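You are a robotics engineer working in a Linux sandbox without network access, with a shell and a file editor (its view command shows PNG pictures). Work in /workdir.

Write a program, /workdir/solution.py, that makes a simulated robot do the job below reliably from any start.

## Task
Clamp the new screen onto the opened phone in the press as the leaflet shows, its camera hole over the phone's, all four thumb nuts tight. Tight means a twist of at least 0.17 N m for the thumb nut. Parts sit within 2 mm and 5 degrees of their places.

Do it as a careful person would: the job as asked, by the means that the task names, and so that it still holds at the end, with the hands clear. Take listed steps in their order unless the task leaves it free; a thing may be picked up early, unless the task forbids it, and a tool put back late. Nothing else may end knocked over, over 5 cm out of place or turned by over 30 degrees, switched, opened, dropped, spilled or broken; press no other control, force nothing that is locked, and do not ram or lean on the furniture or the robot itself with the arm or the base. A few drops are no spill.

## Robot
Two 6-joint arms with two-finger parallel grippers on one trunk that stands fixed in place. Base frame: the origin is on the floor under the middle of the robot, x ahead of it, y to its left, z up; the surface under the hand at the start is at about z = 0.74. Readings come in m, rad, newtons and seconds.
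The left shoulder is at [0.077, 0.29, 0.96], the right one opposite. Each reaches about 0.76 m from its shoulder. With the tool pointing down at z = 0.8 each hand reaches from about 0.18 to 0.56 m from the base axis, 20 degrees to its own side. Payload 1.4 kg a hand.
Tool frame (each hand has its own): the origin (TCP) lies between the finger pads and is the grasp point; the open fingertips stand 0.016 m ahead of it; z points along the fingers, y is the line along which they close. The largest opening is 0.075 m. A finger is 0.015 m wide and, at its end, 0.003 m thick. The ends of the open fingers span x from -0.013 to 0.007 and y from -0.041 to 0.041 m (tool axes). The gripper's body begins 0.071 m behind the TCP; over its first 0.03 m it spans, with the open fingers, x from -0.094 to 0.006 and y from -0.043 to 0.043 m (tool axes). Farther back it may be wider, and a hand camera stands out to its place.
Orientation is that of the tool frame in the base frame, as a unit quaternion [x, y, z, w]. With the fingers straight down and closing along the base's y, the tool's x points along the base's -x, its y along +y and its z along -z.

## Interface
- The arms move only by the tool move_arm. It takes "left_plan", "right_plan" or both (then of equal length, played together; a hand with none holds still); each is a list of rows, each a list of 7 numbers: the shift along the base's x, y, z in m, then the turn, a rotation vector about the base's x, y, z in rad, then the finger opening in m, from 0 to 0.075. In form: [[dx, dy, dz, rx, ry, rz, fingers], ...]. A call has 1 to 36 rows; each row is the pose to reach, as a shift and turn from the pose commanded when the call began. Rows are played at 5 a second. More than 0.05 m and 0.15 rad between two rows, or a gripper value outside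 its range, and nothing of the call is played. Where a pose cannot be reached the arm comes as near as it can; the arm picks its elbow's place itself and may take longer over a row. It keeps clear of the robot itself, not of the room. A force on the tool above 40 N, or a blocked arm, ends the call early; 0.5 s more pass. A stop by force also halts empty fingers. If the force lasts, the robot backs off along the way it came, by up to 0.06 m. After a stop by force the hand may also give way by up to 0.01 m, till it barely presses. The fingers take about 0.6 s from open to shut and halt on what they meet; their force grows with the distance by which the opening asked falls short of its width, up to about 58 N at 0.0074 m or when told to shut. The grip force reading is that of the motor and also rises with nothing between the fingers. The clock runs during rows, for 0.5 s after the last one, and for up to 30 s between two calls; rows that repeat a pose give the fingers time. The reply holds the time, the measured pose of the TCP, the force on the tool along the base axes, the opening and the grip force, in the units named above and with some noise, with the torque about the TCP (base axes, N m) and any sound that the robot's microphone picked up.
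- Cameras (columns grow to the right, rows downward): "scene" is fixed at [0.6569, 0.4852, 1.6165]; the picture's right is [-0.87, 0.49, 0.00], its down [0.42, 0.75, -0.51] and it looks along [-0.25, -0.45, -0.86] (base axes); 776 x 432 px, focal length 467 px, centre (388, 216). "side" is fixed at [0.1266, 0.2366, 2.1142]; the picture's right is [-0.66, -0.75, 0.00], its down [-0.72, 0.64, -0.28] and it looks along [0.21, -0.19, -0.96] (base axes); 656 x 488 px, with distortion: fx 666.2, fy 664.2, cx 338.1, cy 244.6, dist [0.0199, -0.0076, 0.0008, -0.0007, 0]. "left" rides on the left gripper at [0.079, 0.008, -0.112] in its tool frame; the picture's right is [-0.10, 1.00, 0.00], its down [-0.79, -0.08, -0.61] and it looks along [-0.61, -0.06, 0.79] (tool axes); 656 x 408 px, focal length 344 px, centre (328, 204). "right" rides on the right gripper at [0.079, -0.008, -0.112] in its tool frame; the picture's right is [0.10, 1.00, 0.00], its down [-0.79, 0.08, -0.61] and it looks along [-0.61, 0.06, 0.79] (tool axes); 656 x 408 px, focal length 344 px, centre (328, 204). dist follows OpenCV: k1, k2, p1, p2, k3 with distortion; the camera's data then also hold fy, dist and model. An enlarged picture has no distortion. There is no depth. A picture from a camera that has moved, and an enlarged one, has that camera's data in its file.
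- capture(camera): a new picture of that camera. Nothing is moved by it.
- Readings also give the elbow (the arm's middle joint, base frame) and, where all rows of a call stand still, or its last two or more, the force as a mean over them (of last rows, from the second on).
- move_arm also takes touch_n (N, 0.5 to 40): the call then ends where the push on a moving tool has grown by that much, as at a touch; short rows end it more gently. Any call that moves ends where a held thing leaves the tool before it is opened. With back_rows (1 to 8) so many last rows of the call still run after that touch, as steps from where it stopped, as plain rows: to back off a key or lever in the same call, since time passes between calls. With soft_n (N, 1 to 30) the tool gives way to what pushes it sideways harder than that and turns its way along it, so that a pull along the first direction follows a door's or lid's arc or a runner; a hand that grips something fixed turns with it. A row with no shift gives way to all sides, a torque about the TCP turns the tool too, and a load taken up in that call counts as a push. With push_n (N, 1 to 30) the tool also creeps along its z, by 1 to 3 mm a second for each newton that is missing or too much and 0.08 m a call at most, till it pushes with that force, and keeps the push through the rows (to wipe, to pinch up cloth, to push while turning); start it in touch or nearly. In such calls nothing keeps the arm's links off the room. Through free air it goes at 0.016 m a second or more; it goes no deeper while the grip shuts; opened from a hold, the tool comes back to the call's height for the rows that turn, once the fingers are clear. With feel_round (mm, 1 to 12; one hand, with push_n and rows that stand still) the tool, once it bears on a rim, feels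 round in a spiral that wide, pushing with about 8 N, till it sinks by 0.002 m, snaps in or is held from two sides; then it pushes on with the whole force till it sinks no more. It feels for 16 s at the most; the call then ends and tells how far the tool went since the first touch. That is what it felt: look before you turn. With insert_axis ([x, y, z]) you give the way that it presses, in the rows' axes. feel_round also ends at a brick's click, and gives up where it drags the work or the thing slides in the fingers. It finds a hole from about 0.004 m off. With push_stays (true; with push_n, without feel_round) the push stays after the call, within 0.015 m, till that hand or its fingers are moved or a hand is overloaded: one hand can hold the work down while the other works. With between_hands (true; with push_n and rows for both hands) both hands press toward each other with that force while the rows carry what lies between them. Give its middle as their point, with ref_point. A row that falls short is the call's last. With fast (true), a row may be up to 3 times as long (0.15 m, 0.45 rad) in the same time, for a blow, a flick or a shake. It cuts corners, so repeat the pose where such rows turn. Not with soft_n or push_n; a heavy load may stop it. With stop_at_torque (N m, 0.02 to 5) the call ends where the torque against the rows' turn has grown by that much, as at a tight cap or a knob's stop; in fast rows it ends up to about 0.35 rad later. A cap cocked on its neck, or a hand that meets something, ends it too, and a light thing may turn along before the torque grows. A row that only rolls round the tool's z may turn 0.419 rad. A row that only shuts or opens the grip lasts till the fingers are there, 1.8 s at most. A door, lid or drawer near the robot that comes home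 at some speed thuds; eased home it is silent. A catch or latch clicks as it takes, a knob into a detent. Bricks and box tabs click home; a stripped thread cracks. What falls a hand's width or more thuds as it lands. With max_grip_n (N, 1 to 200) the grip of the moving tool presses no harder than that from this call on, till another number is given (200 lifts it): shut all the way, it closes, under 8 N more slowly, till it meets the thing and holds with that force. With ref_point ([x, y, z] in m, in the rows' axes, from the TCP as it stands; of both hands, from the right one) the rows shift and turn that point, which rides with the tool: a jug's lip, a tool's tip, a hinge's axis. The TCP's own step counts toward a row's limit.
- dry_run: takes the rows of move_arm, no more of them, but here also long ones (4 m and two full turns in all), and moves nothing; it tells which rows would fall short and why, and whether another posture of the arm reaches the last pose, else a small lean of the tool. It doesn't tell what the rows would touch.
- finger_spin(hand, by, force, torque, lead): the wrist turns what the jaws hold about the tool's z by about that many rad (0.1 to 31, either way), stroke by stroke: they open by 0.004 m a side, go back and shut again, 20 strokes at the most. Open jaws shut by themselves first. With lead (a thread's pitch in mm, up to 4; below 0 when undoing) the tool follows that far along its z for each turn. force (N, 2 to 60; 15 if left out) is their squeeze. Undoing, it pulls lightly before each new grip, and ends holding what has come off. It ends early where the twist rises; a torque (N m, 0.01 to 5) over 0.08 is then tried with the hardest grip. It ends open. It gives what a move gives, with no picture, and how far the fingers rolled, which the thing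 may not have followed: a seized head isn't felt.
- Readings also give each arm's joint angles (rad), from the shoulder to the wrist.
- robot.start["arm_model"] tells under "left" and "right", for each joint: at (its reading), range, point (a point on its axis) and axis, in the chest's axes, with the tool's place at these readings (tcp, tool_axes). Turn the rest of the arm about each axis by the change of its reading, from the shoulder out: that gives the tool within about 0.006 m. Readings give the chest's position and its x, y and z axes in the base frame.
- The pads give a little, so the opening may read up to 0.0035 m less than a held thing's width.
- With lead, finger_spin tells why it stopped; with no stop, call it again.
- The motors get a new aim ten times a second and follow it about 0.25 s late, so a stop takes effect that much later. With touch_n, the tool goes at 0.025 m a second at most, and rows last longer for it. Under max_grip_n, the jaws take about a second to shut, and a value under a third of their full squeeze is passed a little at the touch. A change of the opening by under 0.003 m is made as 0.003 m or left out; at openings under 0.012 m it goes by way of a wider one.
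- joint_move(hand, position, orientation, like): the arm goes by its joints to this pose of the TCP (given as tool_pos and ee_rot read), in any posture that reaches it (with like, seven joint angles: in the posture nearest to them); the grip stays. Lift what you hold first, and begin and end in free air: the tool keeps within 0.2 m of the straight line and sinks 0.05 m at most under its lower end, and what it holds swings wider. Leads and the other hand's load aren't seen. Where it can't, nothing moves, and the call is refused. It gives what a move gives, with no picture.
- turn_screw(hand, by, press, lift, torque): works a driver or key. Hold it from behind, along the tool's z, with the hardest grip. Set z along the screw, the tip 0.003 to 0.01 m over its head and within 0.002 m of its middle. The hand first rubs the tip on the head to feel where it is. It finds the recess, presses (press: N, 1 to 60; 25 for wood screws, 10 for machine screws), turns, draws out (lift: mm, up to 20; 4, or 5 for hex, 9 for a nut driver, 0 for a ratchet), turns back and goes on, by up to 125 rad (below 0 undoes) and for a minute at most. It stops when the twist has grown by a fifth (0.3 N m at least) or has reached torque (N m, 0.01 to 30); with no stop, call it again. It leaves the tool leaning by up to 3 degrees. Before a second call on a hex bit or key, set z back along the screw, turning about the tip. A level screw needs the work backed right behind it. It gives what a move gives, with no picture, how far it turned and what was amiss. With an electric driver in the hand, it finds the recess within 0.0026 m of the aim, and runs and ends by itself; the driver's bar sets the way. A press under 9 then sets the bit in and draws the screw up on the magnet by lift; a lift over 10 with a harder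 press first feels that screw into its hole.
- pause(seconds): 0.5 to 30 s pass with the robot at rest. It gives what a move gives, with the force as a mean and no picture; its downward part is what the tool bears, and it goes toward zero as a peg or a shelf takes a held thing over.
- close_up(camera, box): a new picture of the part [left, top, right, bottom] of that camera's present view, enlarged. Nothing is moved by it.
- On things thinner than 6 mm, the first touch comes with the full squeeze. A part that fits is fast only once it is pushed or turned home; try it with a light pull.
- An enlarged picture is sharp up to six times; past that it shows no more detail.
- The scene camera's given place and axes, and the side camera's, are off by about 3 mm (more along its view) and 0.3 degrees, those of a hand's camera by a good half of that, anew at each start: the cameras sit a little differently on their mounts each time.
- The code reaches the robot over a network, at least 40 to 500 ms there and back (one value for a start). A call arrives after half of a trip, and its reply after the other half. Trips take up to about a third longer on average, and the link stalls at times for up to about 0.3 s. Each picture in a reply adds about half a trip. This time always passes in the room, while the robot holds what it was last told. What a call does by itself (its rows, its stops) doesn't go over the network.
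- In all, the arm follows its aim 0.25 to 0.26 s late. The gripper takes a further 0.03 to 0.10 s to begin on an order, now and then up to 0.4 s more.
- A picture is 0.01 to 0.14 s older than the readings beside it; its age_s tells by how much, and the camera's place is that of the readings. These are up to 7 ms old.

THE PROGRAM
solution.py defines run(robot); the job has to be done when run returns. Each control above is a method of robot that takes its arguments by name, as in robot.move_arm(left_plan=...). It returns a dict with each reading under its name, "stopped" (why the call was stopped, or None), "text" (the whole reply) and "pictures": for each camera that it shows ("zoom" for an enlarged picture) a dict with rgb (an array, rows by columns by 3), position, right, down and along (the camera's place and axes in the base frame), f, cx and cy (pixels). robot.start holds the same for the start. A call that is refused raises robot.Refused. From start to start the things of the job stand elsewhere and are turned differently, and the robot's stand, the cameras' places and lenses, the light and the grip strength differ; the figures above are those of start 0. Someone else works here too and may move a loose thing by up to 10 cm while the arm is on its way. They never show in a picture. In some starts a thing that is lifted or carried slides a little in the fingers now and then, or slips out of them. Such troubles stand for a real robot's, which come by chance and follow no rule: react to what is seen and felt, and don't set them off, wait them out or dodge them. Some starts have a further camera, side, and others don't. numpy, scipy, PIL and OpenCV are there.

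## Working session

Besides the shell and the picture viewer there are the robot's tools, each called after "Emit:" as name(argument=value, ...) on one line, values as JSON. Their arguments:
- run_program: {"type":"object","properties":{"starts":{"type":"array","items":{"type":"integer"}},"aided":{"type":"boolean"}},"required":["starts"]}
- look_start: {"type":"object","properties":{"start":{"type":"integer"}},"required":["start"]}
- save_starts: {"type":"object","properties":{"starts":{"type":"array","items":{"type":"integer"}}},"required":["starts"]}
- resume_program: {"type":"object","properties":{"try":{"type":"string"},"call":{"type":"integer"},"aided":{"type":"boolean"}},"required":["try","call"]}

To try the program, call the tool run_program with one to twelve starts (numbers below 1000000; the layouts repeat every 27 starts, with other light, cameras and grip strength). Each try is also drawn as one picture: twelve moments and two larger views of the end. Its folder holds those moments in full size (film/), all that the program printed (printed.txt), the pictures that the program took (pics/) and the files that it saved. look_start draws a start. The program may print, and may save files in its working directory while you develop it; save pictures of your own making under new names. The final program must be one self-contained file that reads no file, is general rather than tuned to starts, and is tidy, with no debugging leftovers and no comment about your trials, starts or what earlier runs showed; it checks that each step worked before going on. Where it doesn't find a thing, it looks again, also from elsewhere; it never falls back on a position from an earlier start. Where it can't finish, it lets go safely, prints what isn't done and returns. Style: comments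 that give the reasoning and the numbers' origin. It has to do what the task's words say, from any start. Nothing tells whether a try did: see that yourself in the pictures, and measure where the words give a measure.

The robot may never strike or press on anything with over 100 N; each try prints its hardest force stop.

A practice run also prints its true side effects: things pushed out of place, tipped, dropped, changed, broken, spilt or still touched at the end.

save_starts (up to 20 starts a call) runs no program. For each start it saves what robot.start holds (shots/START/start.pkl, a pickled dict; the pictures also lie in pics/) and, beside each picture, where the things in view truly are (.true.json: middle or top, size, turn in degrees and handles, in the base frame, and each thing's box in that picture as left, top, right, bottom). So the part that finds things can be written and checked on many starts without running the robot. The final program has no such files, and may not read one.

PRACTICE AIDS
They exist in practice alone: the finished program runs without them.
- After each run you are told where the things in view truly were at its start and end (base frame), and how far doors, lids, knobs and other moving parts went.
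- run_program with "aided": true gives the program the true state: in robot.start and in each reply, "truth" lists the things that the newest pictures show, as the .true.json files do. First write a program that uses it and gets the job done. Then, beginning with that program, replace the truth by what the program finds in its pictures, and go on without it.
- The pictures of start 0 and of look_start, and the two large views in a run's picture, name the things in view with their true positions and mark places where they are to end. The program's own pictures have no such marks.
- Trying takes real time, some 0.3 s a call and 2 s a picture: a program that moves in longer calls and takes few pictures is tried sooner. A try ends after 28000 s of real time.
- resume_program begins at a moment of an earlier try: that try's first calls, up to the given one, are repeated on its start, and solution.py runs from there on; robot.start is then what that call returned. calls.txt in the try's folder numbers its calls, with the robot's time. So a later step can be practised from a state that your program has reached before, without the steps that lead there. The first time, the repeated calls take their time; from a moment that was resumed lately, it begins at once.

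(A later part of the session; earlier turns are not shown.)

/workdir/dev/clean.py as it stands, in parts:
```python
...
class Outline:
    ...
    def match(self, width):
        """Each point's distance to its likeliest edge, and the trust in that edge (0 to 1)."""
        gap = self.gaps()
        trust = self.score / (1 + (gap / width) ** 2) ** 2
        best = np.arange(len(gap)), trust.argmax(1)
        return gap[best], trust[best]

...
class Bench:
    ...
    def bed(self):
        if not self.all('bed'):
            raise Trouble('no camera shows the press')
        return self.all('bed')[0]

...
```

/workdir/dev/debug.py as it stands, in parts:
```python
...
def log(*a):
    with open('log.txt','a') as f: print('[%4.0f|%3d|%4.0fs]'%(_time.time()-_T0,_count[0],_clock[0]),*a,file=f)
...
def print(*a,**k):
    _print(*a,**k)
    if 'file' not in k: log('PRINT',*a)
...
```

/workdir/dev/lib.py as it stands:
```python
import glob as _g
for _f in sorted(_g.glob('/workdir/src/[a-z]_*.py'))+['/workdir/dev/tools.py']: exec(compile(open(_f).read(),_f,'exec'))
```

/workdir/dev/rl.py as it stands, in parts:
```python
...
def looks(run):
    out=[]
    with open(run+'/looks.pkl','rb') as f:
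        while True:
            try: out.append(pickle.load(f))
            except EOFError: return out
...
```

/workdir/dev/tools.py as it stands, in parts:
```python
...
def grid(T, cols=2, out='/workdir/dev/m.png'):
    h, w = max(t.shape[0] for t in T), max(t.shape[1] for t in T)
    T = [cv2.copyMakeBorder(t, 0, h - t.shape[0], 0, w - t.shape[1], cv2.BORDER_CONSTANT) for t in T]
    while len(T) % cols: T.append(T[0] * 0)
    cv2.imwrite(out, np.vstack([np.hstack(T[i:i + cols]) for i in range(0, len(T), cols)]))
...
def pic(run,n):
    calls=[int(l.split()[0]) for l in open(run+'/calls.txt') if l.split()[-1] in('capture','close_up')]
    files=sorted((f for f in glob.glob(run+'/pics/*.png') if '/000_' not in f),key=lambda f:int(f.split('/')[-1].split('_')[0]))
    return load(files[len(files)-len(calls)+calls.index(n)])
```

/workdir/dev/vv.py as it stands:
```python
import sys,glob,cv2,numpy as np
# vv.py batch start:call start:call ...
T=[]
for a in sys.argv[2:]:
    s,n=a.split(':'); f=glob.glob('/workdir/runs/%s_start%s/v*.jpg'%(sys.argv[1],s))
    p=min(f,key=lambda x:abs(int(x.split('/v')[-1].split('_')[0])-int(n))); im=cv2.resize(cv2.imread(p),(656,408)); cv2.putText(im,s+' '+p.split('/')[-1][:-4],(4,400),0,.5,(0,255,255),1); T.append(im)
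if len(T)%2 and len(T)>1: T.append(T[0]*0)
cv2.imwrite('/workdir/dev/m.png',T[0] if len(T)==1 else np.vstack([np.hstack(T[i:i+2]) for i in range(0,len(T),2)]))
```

```bash
cd /workdir; sed -n '20,75p' runs/041_start28/log.txt | cut -c1-250; ls runs/041_start28/ | head -50 | tr '\n' ' '
```

```text
[  79| 60|  54s] look l  all 0.95/0.75 surp (-0.2 0.1 0.1)(-0.1 0.2 0.1) err (-2.4 0.7 -6.4)(1.3 1.3 -0.7) bed:0.93 parts:0.91 phone:0.89 phone:0.81 plate:0.85  1.9s
[  79| 60|  54s] DUMP sighting_in_the_left_hand
[  79| 60|  54s] STEP sighting in the right hand
[  80| 61|  54s] calibrate right (-1.4 2.6 1.1)(-0.1 0.0 0.1)
[  88| 65|  66s] look r  all 0.99/0.79 surp (-5.7 -2.6 -3.0)(0.1 -0.6 0.3) err (-5.2 -3.2 -1.1)(0.1 -0.9 -0.1) bed:0.98 parts:0.90 phone:0.90 scree:0.90 phone:0.98 pad:0.69 plate:0.91  2.2s
[  91| 68|  70s] look r  all 0.98/0.71 surp (0.7 -1.1 0.4)(0.0 0.1 -0.1) err (-4.8 -4.4 -0.9)(0.2 -0.8 -0.2) bed:0.97 parts:0.90 phone:0.93 phone:0.96  2.0s
[  91| 68|  70s] DUMP sighting_in_the_right_hand
[  91| 68|  70s] STEP laying in the pad
[  92| 68|  70s] plan pad r lean 20 along   0 hd    0 c 0.0 o72 -> (0.51 -0.06    0) c 0.1 o72
[  98| 71|  76s] look r  all 0.98/0.76 surp (-0.1 -2.1 1.0)(-0.2 -0.3 0.1) err (-3.0 -5.0 1.0)(0.0 -1.2 -0.2) bed:0.94 parts:0.94 *pad:0.95 plate:0.92  2.4s
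[ 101| 74|  80s] look r  all 0.99/0.74 surp (0.3 0.1 -0.1)(0.3 0.0 0.0) err (-3.0 -5.1 0.8)(0.3 -1.1 -0.1) parts:0.95 *pad:0.98 plate:0.93  1.8s
[ 106| 80|  85s] look r  all 0.99/0.73 surp (0.3 -0.1 0.7)(0.0 -0.1 -0.0) err (-2.7 -5.2 1.5)(0.3 -1.2 -0.2) parts:0.94 *pad:0.98 plate:0.92  1.9s
[ 106| 80|  85s]   over (1.4 0.1 12.7)(0.0 -0.1 -0.5)
[ 116| 86|  94s]   closed (57.2) (0.2 0.2 0.6)(-0.0 -0.1 0.0) [-0.7  0.4  4.5]
[ 121| 89|  97s] look r  all 0.96/0.80 surp (-0.4 -0.0 -0.7)(-0.0 0.0 -0.0) err (-3.0 -5.2 0.8)(0.3 -1.2 -0.2) parts:0.92 plate:0.94 LOAD 0.98/0.60 (0.5 -0.1 0.6)(-0.0 0.7 -0.1) 2.4s
[ 121| 89|  97s]   grip (0.1 0.1 0.6)(0.0 -0.7 -0.1)
[ 127| 91| 102s]    reply: stopped in row 7 (right hand): the held thing left the tool; the commanded pose is now the measured one ['stopped in row 7 (right hand): the held thing left the tool; the commanded pose is now the measured one']
[ 127| 91| 102s] TROUBLE
[ 127| 91| 102s] PRINT Trouble in laying in the pad: the right arm stopped: stopped in row 7 (right hand): the held thing left the tool; the commanded pose is now the measured one.
[ 138| 99| 109s] find scene bed 0.84/1.45 0.41/0.62 0.33/0.45 0.36/0.55 (506.6 -64.8 0.0)y0.2 t0.0
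[ 143|103| 109s] find scene parts tray 0.97/1.40 0.48/0.79 0.48/0.79 0.97/1.41 0.49/0.72 0.71/0.97 0.71/0.97 0.48/0.72 (485.6 -263.1 -0.1)y-180.0 t0.1
[ 148|107| 109s] find scene phone tray 0.97/1.38 0.74/1.04 0.49/0.74 0.47/0.77 (525.2 152.2 -0.0)y174.0 t0.0
[ 150|108| 109s] find scene screen 0.92/1.60p 0.77/1.34p (470.2 191.4 8.6)y66.0 t1.8
[ 152|109| 109s] find scene phone 0.99/1.83 0.99/1.74p 0.68/1.21 0.68/1.14p (520.5 106.8 3.5)y-5.8 t0.2
[ 157|113| 109s] find scene pad 0.36/0.61 0.36/0.54p 0.36/0.54 0.37/0.55p 0.18/0.29 0.19/0.27p 0.00/0.04 0.25/0.25p
[ 162|117| 109s] find scene plate 0.63/1.14 0.60/1.04p 0.00/0.47 0.00/0.38p 0.33/0.64 0.31/0.59p 0.03/0.46 0.16/0.54p
[ 169|124| 109s] find scene nut 0.95/1.66 0.94/1.52 0.85/1.32 0.77/1.20 0.27/0.34 0.26/0.41 0.46/0.64 (407.1 -184.9 4.0)y-0.0 t0.0 (407.0 -237.0 3.9)y0.0 t0.0 (407.0 -289.0 3.9)y0.0 t0.0
[ 169|124| 109s] scout ['pad']
[ 173|127| 127s] look l  all 0.97/0.84 surp (-1.9 -2.3 -0.4)(-0.0 0.1 0.0) err (-4.7 -3.8 -3.4)(-0.7 0.7 -0.5) bed:0.84 phone:0.90 scree:0.97 phone:0.97  2.0s
[ 178|132| 127s] find left pad 0.36/0.49 0.40/0.55p 0.37/0.53 0.31/0.38p 0.09/0.18 0.13/0.17p 0.00/0.00 0.00/-0.08p
[ 184|137| 127s] find scene pad 0.24/0.42 0.37/0.55p 0.37/0.61 0.36/0.54p 0.20/0.31 0.21/0.30p 0.01/0.07 0.30/0.38p
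[ 184|137| 127s] scout ['pad']
[ 191|141| 139s] look r  all 0.98/0.76 surp (-1.4 -0.5 1.0)(-0.3 -0.2 -0.1) err (-3.8 -3.2 1.5)(-0.0 -1.2 -0.4) bed:0.95 parts:0.92 nut:0.64 nut:0.86 nut:0.85 nut:0.85  2.6s
[ 196|146| 139s] find right pad 0.15/0.27 0.14/0.18p 0.17/0.29 0.18/0.22p 0.14/0.25 0.15/0.19p 0.19/0.31 0.17/0.22p
[ 202|151| 139s] find scene pad 0.36/0.61 0.36/0.54p 0.24/0.42 0.35/0.52p 0.20/0.33 0.21/0.30p 0.18/0.28 0.18/0.27p
[ 202|151| 139s] scout ['pad']
[ 209|155| 152s] look l  all 0.96/0.83 surp (-1.4 -1.3 -0.5)(-0.4 0.0 0.1) err (-4.6 -3.0 -3.2)(-0.8 0.8 -0.4) bed:0.76 phone:0.92 scree:0.97 phone:0.97  2.3s
[ 214|160| 152s] find left pad 0.03/0.08 0.18/0.24p 0.16/0.24 0.07/0.06p 0.05/0.21 0.03/0.10p 0.04/0.10 0.03/0.06p
[ 219|165| 152s] find scene pad 0.24/0.42 0.36/0.54p 0.36/0.61 0.36/0.54p 0.20/0.32 0.21/0.30p 0.00/0.01 0.04/0.02p
[ 219|165| 152s] scout ['pad']
[ 227|169| 164s] look r  all 0.98/0.74 surp (0.5 -1.7 0.2)(0.0 -0.3 -0.0) err (-3.0 -3.9 0.6)(-0.2 -1.3 -0.3) bed:0.97 parts:0.93 nut:0.86 nut:0.83 nut:0.75 plate:0.74 nut:0.85  3.2s
[ 234|174| 164s] find right pad 0.26/0.45 0.24/0.35p 0.18/0.30 0.19/0.25p 0.28/0.44 0.31/0.39p 0.15/0.25 0.26/0.32p
[ 242|179| 164s] find scene pad 0.36/0.61 0.36/0.54p 0.24/0.42 0.36/0.54p 0.20/0.33 0.21/0.30p 0.15/0.24 0.15/0.16p
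[ 242|179| 164s] scout ['pad']
[ 250|183| 176s] look l  all 0.97/0.83 surp (-2.9 -1.7 1.4)(-0.5 0.1 0.1) err (-6.0 -4.0 -2.2)(-0.9 0.5 -0.5) bed:0.85 phone:0.94 scree:0.97 phone:0.97  2.9s
[ 257|188| 176s] find left pad 0.04/0.06 0.15/0.19p 0.08/0.12 0.04/0.01p 0.21/0.33 0.22/0.27p 0.00/0.00 0.00/-0.04p
[ 265|193| 176s] find scene pad 0.24/0.42 0.36/0.54p 0.36/0.61 0.36/0.54p 0.20/0.30 0.21/0.30p 0.01/0.07 0.30/0.38p
[ 265|193| 176s] scout ['pad']
[ 274|197| 189s] look r  all 0.88/0.67 surp (-2.4 -0.4 -1.3)(-0.2 -0.8 0.1) err (-4.9 -3.8 -0.1)(0.1 -1.5 -0.3) bed:0.88 parts:0.95 nut:0.86 nut:0.86 nut:0.86 plate:0.09 nut:0.85  3.1s
[ 280|202| 189s] find right pad 0.30/0.52 0.60/0.86p 0.31/0.54 0.31/0.48p 0.41/0.57 0.61/0.93p 0.16/0.28 0.16/0.20p
[ 288|207| 189s] find scene pad 0.36/0.61 0.36/0.54p 0.24/0.42 0.37/0.55p 0.20/0.31 0.21/0.30p 0.15/0.24 0.16/0.18p
[ 288|207| 189s] stock screen (472.0 192.8 9.7)y66.0 t1.5 phone (520.5 107.3 3.3)y-5.9 t0.1 nut (407.3 -184.6 4.0)y-0.0 t0.0 nut (407.3 -236.7 3.9)y0.0 t0.0 nut (407.4 -289.1 3.9)y0.0 t0.0 plate (511.4 -226.6 4.1)y0.0 t0.5 nut (407.5 -341.5 3.8)y0.0 
[ 288|207| 189s] STEP laying in the pad
[ 289|207| 189s] plan pad r lean 20 along   0 hd    0 c 0.0 o72 -> (0.51 -0.06    0) c 0.2 o72
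[ 296|210| 199s] look r  all 0.46/0.47 surp (-0.1 -0.0 0.8)(0.1 -0.0 0.1) err (-3.2 -4.9 1.8)(0.2 -1.2 -0.1) bed:0.93 parts:0.94 *pad:0.00  2.5s
[ 299|212| 201s] look r W all 0.46/0.47 surp (-0.1 0.3 -0.2)(-0.0 0.0 -0.1) err (-3.3 -4.6 1.6)(0.2 -1.2 -0.2) bed:0.94 parts:0.94 *pad:0.00  2.9s
calls.txt film film.png log.txt looks.pkl pics printed.txt solution.py state_60.pkl state_68.pkl state_start.pkl v018_j_screen.jpg v019_j_phone.jpg v020_j_pad.jpg v023_j_plate.jpg v033_look.jpg v040_j_nut.jpg v045_j_nut.jpg v049_look.jpg v053_cal.jpg v057_look.jpg v060_look.jpg v061_cal.jpg v065_look.jpg v068_look.jpg v071_look.jpg v074_look.jpg v080_look.jpg v089_look.jpg v108_j_screen.jpg v109_j_phone.jpg v113_j_pad.jpg v117_j_plate.jpg v127_look.jpg v132_j_pad.jpg v137_j_pad.jpg v141_look.jpg v146_j_pad.jpg v151_j_pad.jpg v155_look.jpg v160_j_pad.jpg v165_j_pad.jpg v169_look.jpg v174_j_pad.jpg v179_j_pad.jpg v183_look.jpg v188_j_pad.jpg v193_j_pad.jpg v197_look.jpg v202_j_pad.jpg 
```

View /workdir/runs/041_start28/film.png

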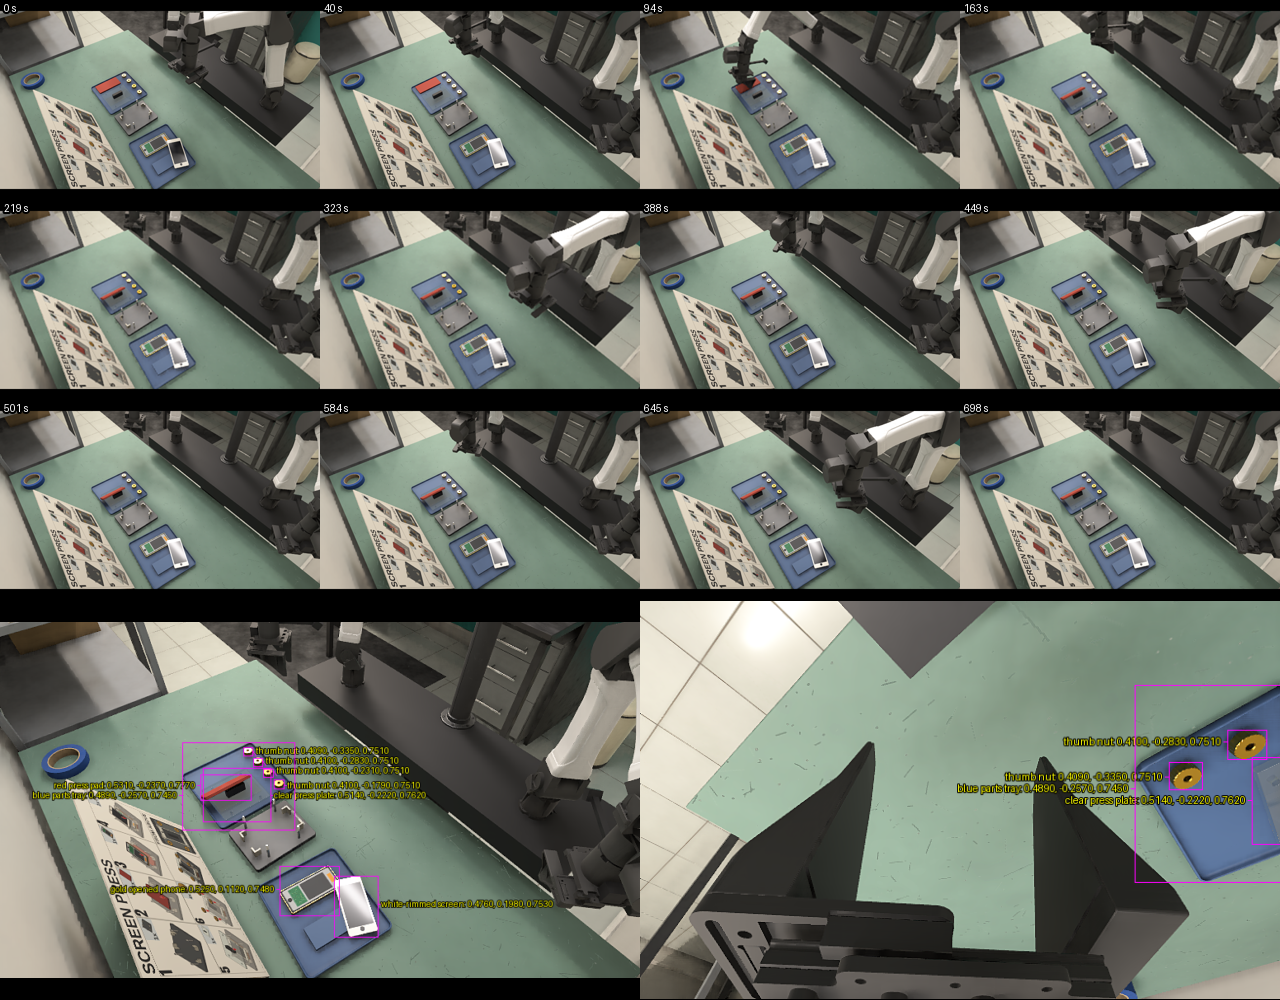

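```bash
cd /workdir; cat > dev/slips.py <<'E'
exec(open('/workdir/dev/rl.py').read())
import re,sys
for run in sorted(sum([glob.glob('/workdir/runs/%s_*'%a) for a in sys.argv[1:]],[])):
    L=open(run+'/log.txt').read().split('\n'); calls=[int(re.match(r'\[ *\d+\| *(\d+)',l).group(1)) for l in L if 'reply' in l and 'left the tool' in l]
    if not calls: continue
    LK=looks(run); times={int(l.split()[0]):(float(l.split()[1]),l.split()[-1]) for l in open(run+'/calls.txt') if l.split()[0].isdigit()}
    for c in calls:
        b=[s for s in LK if s['call']<c][-1]; a=[s for s in LK if s['call']>c][0]
        ld=[l for l in b['loads'] if l]
        if not ld: print(run,c,'no load'); continue
        kind=b['things'][ld[0][0]][0]; p=b['things'][ld[0][0]][1]; bed=[t for t in b['things'] if t[0]=='bed'][0][1]
        tb=[(t['centre'],t['yaw']+90,t['tilt']) for t in b['truth'] if NAMES[kind] in t['name']]
        ta=[(t['centre'],t['yaw']+90,t['tilt']) for t in a['truth'] if NAMES[kind] in t['name']]
        row=[re.search(r'row \d+',l).group(0) for l in L if 'reply' in l and 'left the tool' in l and '|%3d|'%c in l]
        print(run[-11:],c,kind,'last look',b['call'],row,'dt %.1f'%(times[c][0]-times[b['call']][0]),'bed',bed[:2],'\n    from',[t for t in tb if t[0] not in [u[0] for u in ta]],'to',[t for t in ta if t[0] not in [u[0] for u in tb]])
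E
python3 dev/slips.py 039 041; grep -h "LOAD" runs/039_*/log.txt runs/041_*/log.txt | python3 -c "
import sys,re
for l in sys.stdin:
    m=re.search(r'LOAD \S+ \((.*?)\)\((.*?)\)',l)
    if m:
        v=[float(x) for x in (m.group(1)+' '+m.group(2)).split()]
        if max(map(abs,v[:3]))>2.5 or max(map(abs,v[3:]))>3.5: print(l[:30],l[m.start():].strip())
"
```

```text
/workdir/runs/039_start0 408 no load
039_start14 150 phone last look 149 ['row 5'] dt 2.5 bed [ 0.56 -0.02] 
    from [([0.525, 0.183, 0.765], -5.0, 1)] to [([0.522, 0.181, 0.748], -7.0, 0)]
/workdir/runs/039_start14 491 no load
041_start28 91 pad last look 89 ['row 7'] dt 5.2 bed [ 0.51 -0.06] 
    from [([0.512, -0.33, 0.765], 0.0, 0)] to [([0.531, -0.237, 0.777], 0.0, 39)]
041_start35 378 nut last look 377 ['row 6'] dt 2.5 bed [0.56 0.09] 
    from [([0.476, -0.117, 0.772], 9.0, 0)] to [([0.495, -0.048, 0.751], 12.0, 0)]
041_start38 267 screen last look 266 ['row 7'] dt 2.2 bed [ 0.55 -0.06] 
    from [([0.358, 0.061, 0.76], 39.0, 0)] to [([0.347, 0.056, 0.742], 42.0, 0)]
041_start45 293 nut last look 292 ['row 4'] dt 1.7 bed [ 0.56 -0.1 ] 
    from [([0.459, -0.319, 0.773], 12.0, 0)] to [([0.459, -0.32, 0.751], 9.0, 0)]
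041_start45 447 nut last look 446 ['row 6'] dt 2.1 bed [ 0.56 -0.1 ] 
    from [([0.448, -0.268, 0.771], 12.0, 0)] to [([0.501, -0.34, 0.751], 22.0, 0)]
[ 509|321| 431s] look l  all 0 LOAD 0.81/0.62 (-2.9 0.1 -2.0)(0.2 -0.0 -0.1) 3.0s
[ 550|343| 460s] look l  all 0 LOAD 0.77/0.43 (-0.8 0.1 -0.5)(-0.0 7.3 0.0) 2.3s
[ 157|105| 131s] look l  all 0 LOAD 0.99/0.94 (-4.0 0.0 -2.6)(-1.0 -0.5 1.1) 2.4s
[ 381|266| 316s] look r  all 0 LOAD 0.95/0.50 (0.5 -0.7 -6.9)(0.3 -0.7 0.2) 3.3s
[ 389|271| 321s] look r  all 0 LOAD 0.69/0.47 (-0.8 0.4 6.0)(0.2 -0.1 0.1) 2.2s
[ 839|518| 778s] look r  all 0 LOAD 0.95/0.72 (2.8 0.0 1.9)(-0.1 0.6 0.1) 2.9s
[  92| 59|  79s] look r  all 0 LOAD 0.98/0.67 (1.8 0.1 2.9)(0.0 0.1 0.0) 2.2s
[ 243|161| 208s] look l  all 0 LOAD 0.95/0.86 (1.5 0.0 3.4)(-0.0 -0.5 0.0) 2.9s
[ 621|483| 531s] look r  all 0 LOAD 0.89/0.58 (4.4 0.4 3.0)(-0.0 0.1 0.1) 2.2s
[ 766|613| 646s] look r  all 0 LOAD 0.91/0.59 (3.8 0.3 2.5)(-0.1 -0.1 0.1) 1.9s
[1030|826| 854s] look r  all 0 LOAD 0.90/0.72 (-1.2 -0.1 -0.8)(-0.1 -8.4 0.0) 2.5s
[1124|880| 916s] look r  all 0 LOAD 0.79/0.52 (-0.8 0.0 -0.5)(0.1 -5.1 0.0) 4.0s
[1326|1016|1078s] look r  all  LOAD 0.90/0.63 (0.9 0.2 0.6)(0.1 5.3 -0.1) 2.4s
[ 443|284| 375s] look l  all 0 LOAD 0.95/0.70 (3.1 -0.2 2.1)(0.0 0.4 -0.1) 2.4s
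[ 185| 96| 171s] look l  all 0 LOAD 0.99/0.95 (-5.3 0.1 -6.1)(-0.8 -0.7 0.3) 3.2s
[ 215|132| 167s] look l  all 0 LOAD 0.99/0.94 (-4.8 0.1 -3.9)(-0.3 -0.7 0.1) 3.3s
[ 394|224| 290s] look r  all 0 LOAD 0.99/0.92 (3.2 -0.1 -0.6)(0.0 -0.0 0.0) 2.4s
[  85| 53|  75s] look r  all 0 LOAD 0.97/0.72 (1.0 0.1 2.6)(-0.1 -0.1 -0.0) 2.2s
[ 129| 77| 119s] look l  all 0 LOAD 0.98/0.58 (1.4 -0.0 3.3)(0.1 -0.1 -0.2) 2.5s
[ 472|273| 367s] look r  all 0 LOAD 0.91/0.44 (3.3 0.1 3.5)(-0.3 3.4 -0.0) 2.7s
[  88| 55|  66s] look r  all 0 LOAD 0.98/0.64 (1.7 0.1 3.5)(-0.1 4.5 -0.1) 2.7s
[ 233|162| 174s] look l  all 0 LOAD 0.73/0.55 (-4.1 3.1 0.7)(-2.2 -2.2 0.4) 2.1s
[ 242|167| 182s] look l  all 0 LOAD 0.84/0.67 (-2.4 0.0 6.0)(1.9 2.6 0.1) 2.1s
[ 627|400| 462s] look r  all 0 LOAD 0.96/0.71 (3.7 0.0 2.5)(-0.0 0.5 -0.1) 2.8s
```

```bash
cd /workdir; sed -n '1,18p' runs/041_start28/log.txt | cut -c1-220; echo; grep -n -B8 -A12 "no arm can" runs/041_start38/log.txt | cut -c1-240; echo;  grep -n -B4 -A10 "does not show the pad" runs/041_start40/log.txt | cut -c1-240
```

```text
[  15|  9|   9s] find scene bed 0.84/1.37 0.30/0.47 0.37/0.56 0.00/0.00 (506.7 -64.8 0.0)y0.2 t0.0
[  20| 13|   9s] find scene parts tray 0.97/1.37 0.49/0.79 0.49/0.72 0.71/0.96 0.72/0.97 0.48/0.72 0.49/0.79 0.97/1.35 (485.9 -263.1 -0.0)y-0.0 t0.1
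[  26| 17|   9s] find scene phone tray 0.97/1.35 0.74/0.97 0.48/0.78 0.47/0.76 (525.3 152.4 -0.0)y174.0 t0.0
[  28| 18|   9s] find scene screen 0.92/1.60p 0.77/1.34p (470.3 191.6 8.8)y66.0 t1.8
[  31| 19|   9s] find scene phone 0.99/1.82 0.99/1.74p 0.68/1.21 0.68/1.13p (520.6 106.9 3.6)y-5.8 t0.1
[  32| 20|   9s] find scene pad 0.98/1.57 0.98/1.49p (511.0 -335.0 3.9)y0.1 t0.2
[  37| 23|   9s] find scene plate 0.00/0.46 0.00/0.39p 0.33/0.67 0.32/0.59p 0.96/1.65 0.96/1.57p (511.4 -226.5 4.4)y0.1 t0.4
[  45| 30|   9s] find scene nut 0.94/1.65 0.95/1.67 0.90/1.39 0.77/1.19 0.37/0.53 0.32/0.45 0.31/0.48 (407.0 -237.0 4.0)y0.0 t0.0 (407.2 -184.9 4.1)y-0.0 t0.0 (407.0 -289.2 3.9)y0.0 t0.0
[  45| 30|   9s] scout ['nut']
[  49| 33|  26s] look l  all 0.96/0.84 surp (-3.4 -2.5 -3.0)(-0.7 0.5 -0.3) err (-3.4 -2.5 -3.0)(-0.7 0.5 -0.3) bed:0.83 phone:0.85 scree:0.97 phone:0.97  2.3s
[  55| 40|  26s] find left nut 0.61/0.86 0.44/0.61 0.43/0.70 0.57/0.95 0.23/0.35 0.14/0.25
[  59| 45|  26s] find scene nut 0.77/1.19 0.26/0.33 0.32/0.48 0.31/0.45
[  59| 45|  26s] scout ['nut']
[  65| 49|  38s] look r  all 0.97/0.71 surp (1.2 -0.6 2.9)(-0.0 -0.2 -0.5) err (1.2 -0.6 2.9)(-0.0 -0.2 -0.5) bed:0.93 parts:0.93 pad:0.56 plate:0.87 nut:0.86 nut:0.86 nut:0.72  2.4s
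[  67| 51|  38s] find right nut 0.92/1.64 (407.6 -342.2 3.8)y0.0 t0.0
[  68| 52|  38s] stock screen (471.5 192.3 9.4)y66.0 t1.6 phone (520.1 107.1 3.2)y-5.9 t0.0 pad (511.0 -335.0 3.9)y0.1 t0.2 plate (511.3 -226.8 4.3)y-0.0 t0.7 nut (407.6 -236.8 4.0)y0.0 t0.0 nut (407.5 -184.3 4.1)y-0.0 t
[  68| 52|  38s] STEP sighting in the left hand
[  69| 53|  38s] calibrate left (-1.9 2.2 -0.4)(0.0 -0.0 -0.0)

53-[ 176|116| 140s] find scene parts tray 0.97/1.73 0.50/0.90 (536.0 -263.9 -0.0)y0.9 t0.1
54-[ 177|117| 140s] find scene phone tray 0.98/1.66 (564.4 149.7 -0.1)y178.3 t0.2
55-[ 182|121| 140s] find scene screen 0.79/1.48p 0.65/1.13p 0.65/1.13p 0.79/1.47p 0.84/1.37p 0.63/1.05p 0.64/1.06p 0.78/1.31p (563.3 105.5 7.4)y-1.6 t4.5
56-[ 183|122| 140s] find scene phone 0.99/1.87 0.99/1.78p 0.65/1.18 0.61/1.05p (562.6 102.8 4.2)y-1.6 t0.1
57-[ 185|123| 140s] find scene plate 0.96/1.80 0.96/1.72p (559.8 -228.9 4.5)y1.0 t0.1
58-[ 189|127| 140s] find scene nut 0.88/1.55 0.91/1.56 0.91/1.58 0.93/1.58 (455.4 -187.6 3.9)y0.0 t0.0 (456.4 -239.7 4.0)y0.0 t0.0 (457.3 -291.8 4.0)y-0.0 t0.0 (458.0 -343.8 4.1)y0.0 t0.0
59-[ 189|127| 140s] stock screen (563.3 105.5 7.4)y-1.6 t4.5 phone (562.6 102.8 4.2)y-1.6 t0.1 plate (559.8 -228.9 4.5)y1.0 t0.1 nut (455.4 -187.6 3.9)y0.0 t0.0 nut (456.4 -239.7 4.0)y0.0 t0.0 nut (457.3 -291.8 4.0)y-0.0 t0.0 nut (458.0 -34
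60-[ 189|127| 140s] TROUBLE
61:[ 189|127| 140s] PRINT Trouble in laying in the phone: no arm can bring the phone to its place.
62-[ 195|131| 147s] find scene bed 0.99/1.79 (554.3 -63.3 0.0)y0.1 t0.0
63-[ 196|132| 147s] find scene parts tray 0.97/1.73 0.50/0.90 (536.0 -263.9 -0.0)y0.9 t0.1
64-[ 198|133| 147s] find scene phone tray 0.98/1.66 (564.4 149.7 -0.1)y178.3 t0.2
65-[ 203|137| 147s] find scene screen 0.79/1.47p 0.65/1.13p 0.65/1.13p 0.79/1.47p 0.84/1.37p 0.65/1.07p 0.64/1.07p 0.82/1.35p (563.3 105.3 7.6)y-1.5 t4.5
66-[ 204|138| 147s] find scene phone 0.99/1.87 0.99/1.78p 0.65/1.16 0.62/1.06p (562.6 102.7 4.2)y-1.6 t0.1
67-[ 206|139| 147s] find scene plate 0.96/1.80 0.96/1.72p (559.8 -228.9 4.6)y1.0 t0.1
68-[ 210|143| 147s] find scene nut 0.89/1.56 0.90/1.55 0.91/1.59 0.93/1.59 (455.5 -187.6 3.9)y-0.0 t0.0 (456.4 -239.7 4.0)y0.0 t0.0 (457.3 -291.8 4.0)y-0.0 t0.0 (458.0 -343.8 4.1)y0.0 t0.0
69-[ 210|143| 147s] stock screen (563.3 105.3 7.6)y-1.5 t4.5 phone (562.6 102.7 4.2)y-1.6 t0.1 plate (559.8 -228.9 4.6)y1.0 t0.1 nut (455.5 -187.6 3.9)y-0.0 t0.0 nut (456.4 -239.7 4.0)y0.0 t0.0 nut (457.3 -291.8 4.0)y-0.0 t0.0 nut (458.0 -3
70-[ 210|143| 147s] STEP laying in the phone
71-[ 211|143| 147s] plan screen l lean 24 along   0 hd   -2 c 0.1 o72 -> (0.35 0.00    0) c 0.0 o72
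72-[ 217|146| 158s] look l  all 0.98/0.71 surp (-1.3 -1.4 -0.1)(0.1 -0.0 -0.1) err (-7.6 2.1 -5.2)(-1.8 2.7 1.5) pad:0.89 bed:0.92 phone:0.94 *scree:0.92 phone:0.98  2.1s
73-[ 219|149| 161s] look l  all 0.96/0.76 surp (0.5 0.5 0.1)(-0.2 0.0 0.1) err (-6.7 3.4 -6.2)(-2.0 2.8 1.5) pad:0.60 bed:0.78 phone:0.94 *scree:0.94 phone:0.99  1.7s

31-[ 104| 64|  94s] look l  all 0.97/0.71 surp (-2.4 0.6 0.5)(-0.8 -1.0 0.1) err (-3.8 1.8 -0.4)(-1.2 -0.2 -0.4) bed:0.88 parts:0.93 *pad:0.96 plate:0.89 nut:0.83 nut:0.85 nut:0.69 nut:0.71  3.3s
32-[ 108| 67|  97s] look l  all 0.42/0.32 surp (0.9 0.7 -1.9)(0.1 0.2 0.1) err (-2.5 2.4 -2.5)(-1.1 0.1 -0.4) parts:0.90 *pad:0.00 nut:0.72 nut:0.89 nut:0.50 nut:0.80  2.4s
33-[ 111| 69|  98s] look l W all 0.63/0.50 surp (-0.1 1.0 0.5)(0.0 0.1 -0.0) err (-2.6 3.4 -2.0)(-1.1 0.2 -0.4) bed:0.71 parts:0.90 *pad:0.03 plate:0.90 nut:0.65 nut:0.85 nut:0.33 nut:0.62  2.8s
34-[ 111| 69|  98s] TROUBLE
35:[ 111| 69|  98s] PRINT Trouble in laying in the pad: the left camera does not show the pad where it was.
36-[ 120| 75| 109s] find scene bed 0.99/1.74 (608.7 39.5 0.0)y0.1 t0.0
37-[ 122| 76| 109s] find scene parts tray 0.97/1.72 0.49/0.89 (584.2 -164.5 -0.0)y0.7 t0.0
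38-[ 124| 77| 109s] find scene phone tray 0.97/1.60 (593.1 270.2 -0.0)y168.3 t0.0
39-[ 125| 78| 109s] find scene screen 0.99/1.87p 0.85/1.53p (538.6 326.1 12.6)y-147.2 t0.1
40-[ 128| 79| 109s] find scene phone 0.99/1.89 0.99/1.80p 0.73/1.34 0.73/1.26p (583.8 224.3 4.2)y-11.7 t0.2
41-[ 129| 80| 109s] find scene pad 0.98/1.80 0.98/1.71p (397.1 21.6 0.6)y100.4 t0.3
42-[ 131| 81| 109s] find scene plate 0.95/1.77 0.95/1.69p (608.6 -128.8 3.8)y0.8 t0.1
43-[ 134| 85| 109s] find scene nut 0.94/1.64 0.90/1.59 0.93/1.64 0.96/1.66 (505.3 -192.3 4.0)y0.0 t0.0 (504.0 -88.2 3.9)y0.0 t0.0 (504.7 -140.3 4.0)y0.0 t0.0 (505.9 -244.3 4.0)y0.0 t0.0
44-[ 134| 85| 109s] stock screen (538.6 326.1 12.6)y-147.2 t0.1 phone (583.8 224.3 4.2)y-11.7 t0.2 pad (397.1 21.6 0.6)y100.4 t0.3 plate (608.6 -128.8 3.8)y0.8 t0.1 nut (505.3 -192.3 4.0)y0.0 t0.0 nut (504.0 -88.2 3.9)y0.0 t0.0 nut (504.7 -
45-[ 134| 85| 109s] STEP laying in the pad
```

```bash
cd /workdir; sed -n '1,9p;42,52p;72,112p' runs/041_start38/log.txt | cut -c1-215; python3 dev/vv.py 041 38:121 38:149; ls runs/041_start38/pics | sed -n '60,75p' | tr '\n' ' '
```

```text
[  10|  6|   9s] find scene bed 0.99/1.73 (554.2 -63.3 0.0)y0.1 t0.0
[  12|  7|   9s] find scene parts tray 0.97/1.73 0.50/0.90 (536.0 -263.9 -0.0)y0.9 t0.1
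[  14|  8|   9s] find scene phone tray 0.98/1.66 (564.4 150.0 -0.1)y178.4 t0.2
[  17| 11|   9s] find scene screen 0.85/1.37p 0.64/1.05p 0.62/1.04p 0.84/1.37p 0.99/1.88p 0.83/1.54p (588.2 219.9 10.6)y-10.6 t10.9
[  19| 12|   9s] find scene phone 0.99/1.90 0.99/1.81p 0.75/1.38 0.73/1.27p (562.7 103.1 4.1)y-1.6 t0.1
[  21| 13|   9s] find scene pad 0.98/1.71 0.98/1.64p (561.7 -336.6 4.3)y0.9 t0.1
[  23| 14|   9s] find scene plate 0.96/1.80 0.96/1.72p (559.8 -229.0 4.7)y0.9 t0.1
[  27| 18|   9s] find scene nut 0.90/1.57 0.89/1.56 0.92/1.57 0.93/1.58 (456.3 -239.7 4.0)y0.0 t0.0 (455.4 -187.6 3.9)y0.0 t0.0 (457.3 -291.8 4.0)y-0.0 t0.0 (458.0 -343.9 4.1)y0.0 t0.0
[  27| 18|   9s] stock screen (588.2 219.9 10.6)y-10.6 t10.9 phone (562.7 103.1 4.1)y-1.6 t0.1 pad (561.7 -336.6 4.3)y0.9 t0.1 plate (559.8 -229.0 4.7)y0.9 t0.1 nut (456.3 -239.7 4.0)y0.0 t0.0 nut (455.4 -187.6 3.9)
[ 125| 82|  93s] STEP laying in the phone
[ 126| 82|  93s] plan screen l lean 20 along   0 hd  -11 c 0.2 o72 -> (0.35 0.06   40) c 0.0 o72
[ 135| 86| 105s] look l  all 0.96/0.80 surp (-3.8 -4.7 7.4)(-2.4 -0.0 0.9) err (-7.9 0.6 0.0)(-2.6 2.6 1.7) bed:0.67 phone:0.94 *scree:0.98 phone:0.98 pad:0.79  2.1s
[ 138| 89| 108s] look l  all 0.99/0.91 surp (-0.2 1.0 0.1)(-0.4 0.0 0.0) err (-7.8 2.4 -1.4)(-2.6 2.7 1.7) bed:0.11 phone:0.95 *scree:0.99 phone:0.98  1.6s
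[ 142| 92| 111s] look l  all 0.99/0.90 surp (-0.5 -0.1 -0.7)(-0.0 0.0 0.1) err (-8.3 2.3 -2.2)(-2.6 2.7 1.8) bed:0.69 phone:0.94 *scree:0.99 phone:0.98  2.3s
[ 142| 92| 111s]   over (-1.1 0.8 7.9)(0.1 0.4 0.1)
[ 147| 97| 116s]   closed (59.1) (-0.7 0.9 -1.6)(0.2 0.2 0.0) [1.2 0.4 4.8]
[ 151|100| 119s] look l  all 0.99/0.82 surp (-0.0 0.2 -0.4)(-0.0 0.1 0.0) err (-8.4 2.5 -2.6)(-2.6 2.8 1.8) bed:0.77 phone:0.94 phone:0.98 LOAD 0.99/0.96 (0.1 0.0 -0.1)(-0.2 0.0 -1.0) 2.2s
[ 151|100| 119s]   grip (0.1 -0.0 -0.1)(0.2 -0.0 -1.0)
[ 160|105| 126s] look l  all 0.88/0.57 surp (-0.2 0.6 0.4)(0.5 0.6 1.1) err (-5.0 4.7 -6.5)(-0.8 2.3 2.6) bed:0.85 phone:0.82 phone:0.66 pad:0.71 LOAD 0.99/0.94 (-0.1 0.0 0.1)(-0.1 -0.0 -0.0) 2.4s
[ 175|115| 140s] find scene bed 0.99/1.78 (554.3 -63.3 0.0)y0.1 t0.0
[ 217|146| 158s] look l  all 0.98/0.71 surp (-1.3 -1.4 -0.1)(0.1 -0.0 -0.1) err (-7.6 2.1 -5.2)(-1.8 2.7 1.5) pad:0.89 bed:0.92 phone:0.94 *scree:0.92 phone:0.98  2.1s
[ 219|149| 161s] look l  all 0.96/0.76 surp (0.5 0.5 0.1)(-0.2 0.0 0.1) err (-6.7 3.4 -6.2)(-2.0 2.8 1.5) pad:0.60 bed:0.78 phone:0.94 *scree:0.94 phone:0.99  1.7s
[ 223|153| 165s] look l  all 0.96/0.73 surp (0.2 0.6 -0.3)(-0.0 -0.1 0.1) err (-6.4 4.0 -6.4)(-2.0 2.7 1.6) pad:0.64 bed:0.74 phone:0.93 *scree:0.97 phone:0.99  1.8s
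[ 226|156| 167s] look l  all 0.95/0.75 surp (0.1 -0.2 0.1)(-0.0 0.0 -0.0) err (-6.1 4.1 -6.7)(-2.0 2.8 1.6) pad:0.56 bed:0.73 phone:0.93 *scree:0.95 phone:0.99  2.2s
[ 226|156| 167s]   over (-0.5 0.7 5.8)(-0.1 -0.3 0.4)
[ 229|159| 171s]   closed (59.3) (-1.8 1.5 -2.6)(0.3 0.4 0.0) [-1.   0.9  2.8]
[ 233|162| 174s] look l  all 0.88/0.61 surp (-1.1 0.3 -0.1)(0.0 -0.1 0.2) err (-7.2 4.5 -6.8)(-1.9 2.7 1.9) pad:0.56 bed:0.74 phone:0.93 phone:0.93 LOAD 0.73/0.55 (-4.1 3.1 0.7)(-2.2 -2.2 0.4) 2.1s
[ 233|162| 174s]   grip (-3.5 -2.4 -0.7)(-2.2 2.2 -0.5)
[ 242|167| 182s] look l  all 0.97/0.58 surp (-0.2 0.8 -1.7)(0.4 -0.1 0.2) err (-6.1 5.3 -8.8)(-0.4 2.7 2.0) bed:0.90 parts:0.81 phone:0.85 plate:0.43 nut:0.84 nut:0.82 LOAD 0.84/0.67 (-2.4 0.0 6.0)(1.9 2.6 0.1) 2.1s
[ 261|178| 198s] find scene bed 0.99/1.79 (554.3 -63.3 0.0)y0.1 t0.0
[ 263|179| 198s] find scene parts tray 0.97/1.72 0.51/0.90 (536.0 -263.9 -0.0)y0.9 t0.1
[ 264|180| 198s] find scene phone tray 0.98/1.66 (564.4 149.5 -0.1)y178.3 t0.2
[ 270|184| 198s] find scene screen 0.70/1.27p 0.57/0.98p 0.75/1.26p 0.62/1.01p 0.55/0.95p 0.71/1.28p 0.61/1.03p 0.74/1.24p
[ 272|185| 198s] find scene phone 0.99/1.88 0.99/1.81p 0.72/1.34 0.72/1.26p (348.9 -3.4 2.6)y-0.1 t2.0
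[ 274|186| 198s] find scene plate 0.96/1.80 0.96/1.72p (559.8 -228.9 4.6)y1.0 t0.1
[ 278|190| 198s] find scene nut 0.88/1.55 0.90/1.56 0.91/1.58 0.93/1.58 (455.4 -187.6 3.9)y0.0 t0.0 (456.4 -239.7 4.0)y0.0 t0.0 (457.3 -291.8 4.0)y-0.0 t0.0 (458.0 -343.8 4.1)y0.0 t0.0
[ 278|190| 198s] scout ['screen']
[ 283|193| 206s] look l  all 0.98/0.84 surp (0.3 -1.9 1.7)(-0.8 -0.2 0.8) err (-7.3 0.7 -2.0)(-2.1 2.3 2.7) phone:0.87 phone:0.98  2.1s
[ 287|195| 206s] find left screen 0.92/1.50p 0.99/1.75p (351.5 62.9 -0.1)y39.3 t0.8
[ 288|196| 206s] stock phone (348.7 -2.5 2.5)y-0.1 t1.9 plate (559.8 -228.9 4.6)y1.0 t0.1 nut (455.4 -187.6 3.9)y0.0 t0.0 nut (456.4 -239.7 4.0)y0.0 t0.0 nut (457.3 -291.8 4.0)y-0.0 t0.0 nut (458.0 -343.8 4.1)y0.0 t
[ 290|196| 206s] plan phone r lean 24 along -12 hd   -0 c 0.0 o71 -> (0.55 -0.06    0) c 0.2 o71
[ 299|200| 217s] look r  all 0.98/0.77 surp (0.6 -3.2 -2.0)(-0.5 -0.8 -0.0) err (-5.9 -8.8 -4.0)(-0.8 -0.2 -1.9) pad:0.84 bed:0.88 parts:0.86 phone:0.91 *phone:0.98 plate:0.67 nut:0.82 nut:0.80 nut:0.74 scree:0.97  
[ 303|203| 220s] look r  all 0.99/0.86 surp (0.6 -0.2 0.3)(0.1 0.0 -0.1) err (-5.6 -9.0 -3.9)(-0.7 0.1 -1.9) pad:0.33 bed:0.95 parts:0.50 phone:0.88 *phone:0.99 scree:0.96  2.5s
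[ 307|206| 223s] look r  all 0.98/0.86 surp (0.1 -0.2 0.2)(-0.1 -0.0 0.0) err (-5.5 -9.1 -3.8)(-0.7 0.1 -1.9) bed:0.93 parts:0.20 phone:0.83 *phone:0.99 scree:0.93  2.3s
[ 307|206| 223s]   over (0.1 -0.5 13.4)(-0.3 0.2 0.1)
[ 312|209| 227s]   closed (59.3) (-0.6 1.0 -1.0)(0.4 -0.0 -0.2) [0.4 0.8 3.2]
[ 317|212| 230s] look r  all 0.98/0.81 surp (-0.3 0.8 0.3)(-0.0 0.2 -0.5) err (-5.8 -8.3 -3.5)(-0.8 0.3 -2.5) bed:0.92 parts:0.38 phone:0.85 scree:0.97 LOAD 0.99/0.88 (-0.3 -0.0 -0.3)(0.2 -0.0 -0.4) 2.6s
[ 317|212| 230s]   grip (-0.1 0.0 -0.4)(0.4 0.0 -0.3)
[ 329|217| 237s] look r  all 0.97/0.70 surp (-0.4 -0.2 -0.8)(0.0 -0.0 -0.0) err (-7.6 -5.8 -3.8)(0.0 1.1 -1.8) pad:0.87 bed:0.92 parts:0.91 phone:0.90 LOAD 0.94/0.85 (0.0 -0.0 -0.0)(-0.0 0.0 0.0) 2.9s
[ 335|221| 241s] look r  all 0.88/0.67 surp (0.3 -0.0 0.9)(-0.0 0.0 -0.0) err (-7.3 -5.9 -3.0)(0.0 1.1 -1.9) pad:0.38 bed:0.96 parts:0.91 phone:0.91 LOAD 0.93/0.85 (0.0 0.0 -0.0)(0.0 0.0 -0.0) 2.8s
[ 339|224| 243s] look r  all 0.89/0.68 surp (-0.3 0.1 -0.3)(0.0 0.0 0.0) err (-7.6 -5.8 -3.2)(0.1 1.2 -1.8) pad:0.31 bed:0.97 parts:0.91 phone:0.91 LOAD 0.93/0.84 (-0.0 -0.0 0.0)(-0.0 0.0 0.0) 2.8s
[ 339|224| 243s]   hover (0.3 -0.5 -0.7)(-0.0 0.0 -0.1)
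[ 344|227| 246s] look r  all 0.97/0.71 surp (0.2 -0.0 0.2)(-0.1 0.1 -0.0) err (-7.4 -5.9 -3.0)(-0.1 1.2 -1.9) pad:0.85 bed:0.97 parts:0.91 phone:0.91 LOAD 0.93/0.84 (0.0 -0.0 -0.0)(-0.0 0.0 -0.0) 3.3s
[ 349|230| 248s] look r  all 0.94/0.70 surp (0.7 -0.7 -0.4)(-0.0 -0.2 -0.1) err (-6.6 -6.6 -3.5)(-0.1 1.1 -1.9) pad:0.58 bed:0.98 parts:0.91 phone:0.91 LOAD 0.93/0.84 (-0.0 0.0 0.1)(-0.0 0.0 0.0) 2.8s
[ 354|233| 251s] look r  all 0.98/0.72 surp (-0.0 0.1 0.6)(-0.2 0.1 -0.0) err (-6.8 -6.2 -2.6)(-0.3 1.2 -2.0) pad:0.88 bed:0.98 parts:0.91 phone:0.91 LOAD 0.91/0.83 (-0.0 0.0 -0.0)(-0.0 -0.0 0.0) 2.5s
[ 359|236| 253s] look r  all 0.95/0.72 surp (-0.6 1.8 0.1)(0.3 0.0 0.1) err (-7.5 -4.3 -2.5)(-0.0 1.2 -1.9) pad:0.87 bed:0.93 parts:0.91 phone:0.91 LOAD 0.94/0.84 (0.1 -0.0 -0.1)(0.0 0.0 0.0) 2.8s
[ 366|239| 257s] look r  all 0.97/0.72 surp (-0.1 -0.4 -0.4)(-0.1 -0.0 0.1) err (-7.5 -4.8 -2.7)(-0.1 0.8 -1.8) pad:0.88 bed:0.96 parts:0.89 phone:0.90 LOAD 0.94/0.84 (0.0 -0.0 0.0)(0.0 0.0 0.0) 2.6s
[ 373|243| 260s] look r  all 0.96/0.71 surp (0.8 -0.8 1.1)(-0.1 -0.0 -0.1) err (-6.7 -5.6 -1.6)(-0.1 0.8 -1.9) pad:0.88 bed:0.94 parts:0.90 phone:0.89 LOAD 0.93/0.84 (-0.0 -0.0 -0.0)(0.0 0.0 -0.0) 3.0s
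[ 374|243| 260s]   end (0.1 0.3 1.3)(0.1 -0.1 0.0) (1.4 1.1 1.3 1.3) [0.6 1.3 3.9] [([0.56, -0.06, 0.768], 0.0, 0, [0.763, 0.772])]
[ 380|247| 266s] look r  all 0.98/0.78 surp (-0.3 0.1 -1.4)(0.0 0.0 -0.0) err (-7.0 -5.5 -3.0)(-0.1 0.8 -1.9) bed:0.93 parts:0.91 phone:0.91 phone:0.99  2.5s
[ 380|247| 266s]   placed (0.3 0.3 0.1)(-0.0 0.0 -0.0)
068_zoom.png 072_zoom.json 072_zoom.png 075_zoom.json 075_zoom.png 079_zoom.json 079_zoom.png 082_zoom.json 082_zoom.png 086_zoom.json 086_zoom.png 090_zoom.json 090_zoom.png 095_zoom.json 095_zoom.png 1001_zoom.json 
```

```bash
cd /workdir; python3 - <<'E'
exec(open('/workdir/dev/lib.py').read())
run='/workdir/runs/041_start38'
T=[pic(run,114)['rgb'][...,::-1].copy()]+[cv2.imread(run+'/'+f) for f in ('v121_j_screen.jpg','v149_look.jpg')]+[pic(run,177)['rgb'][...,::-1].copy()]
grid(T)
E
```

```text
(no output)
```

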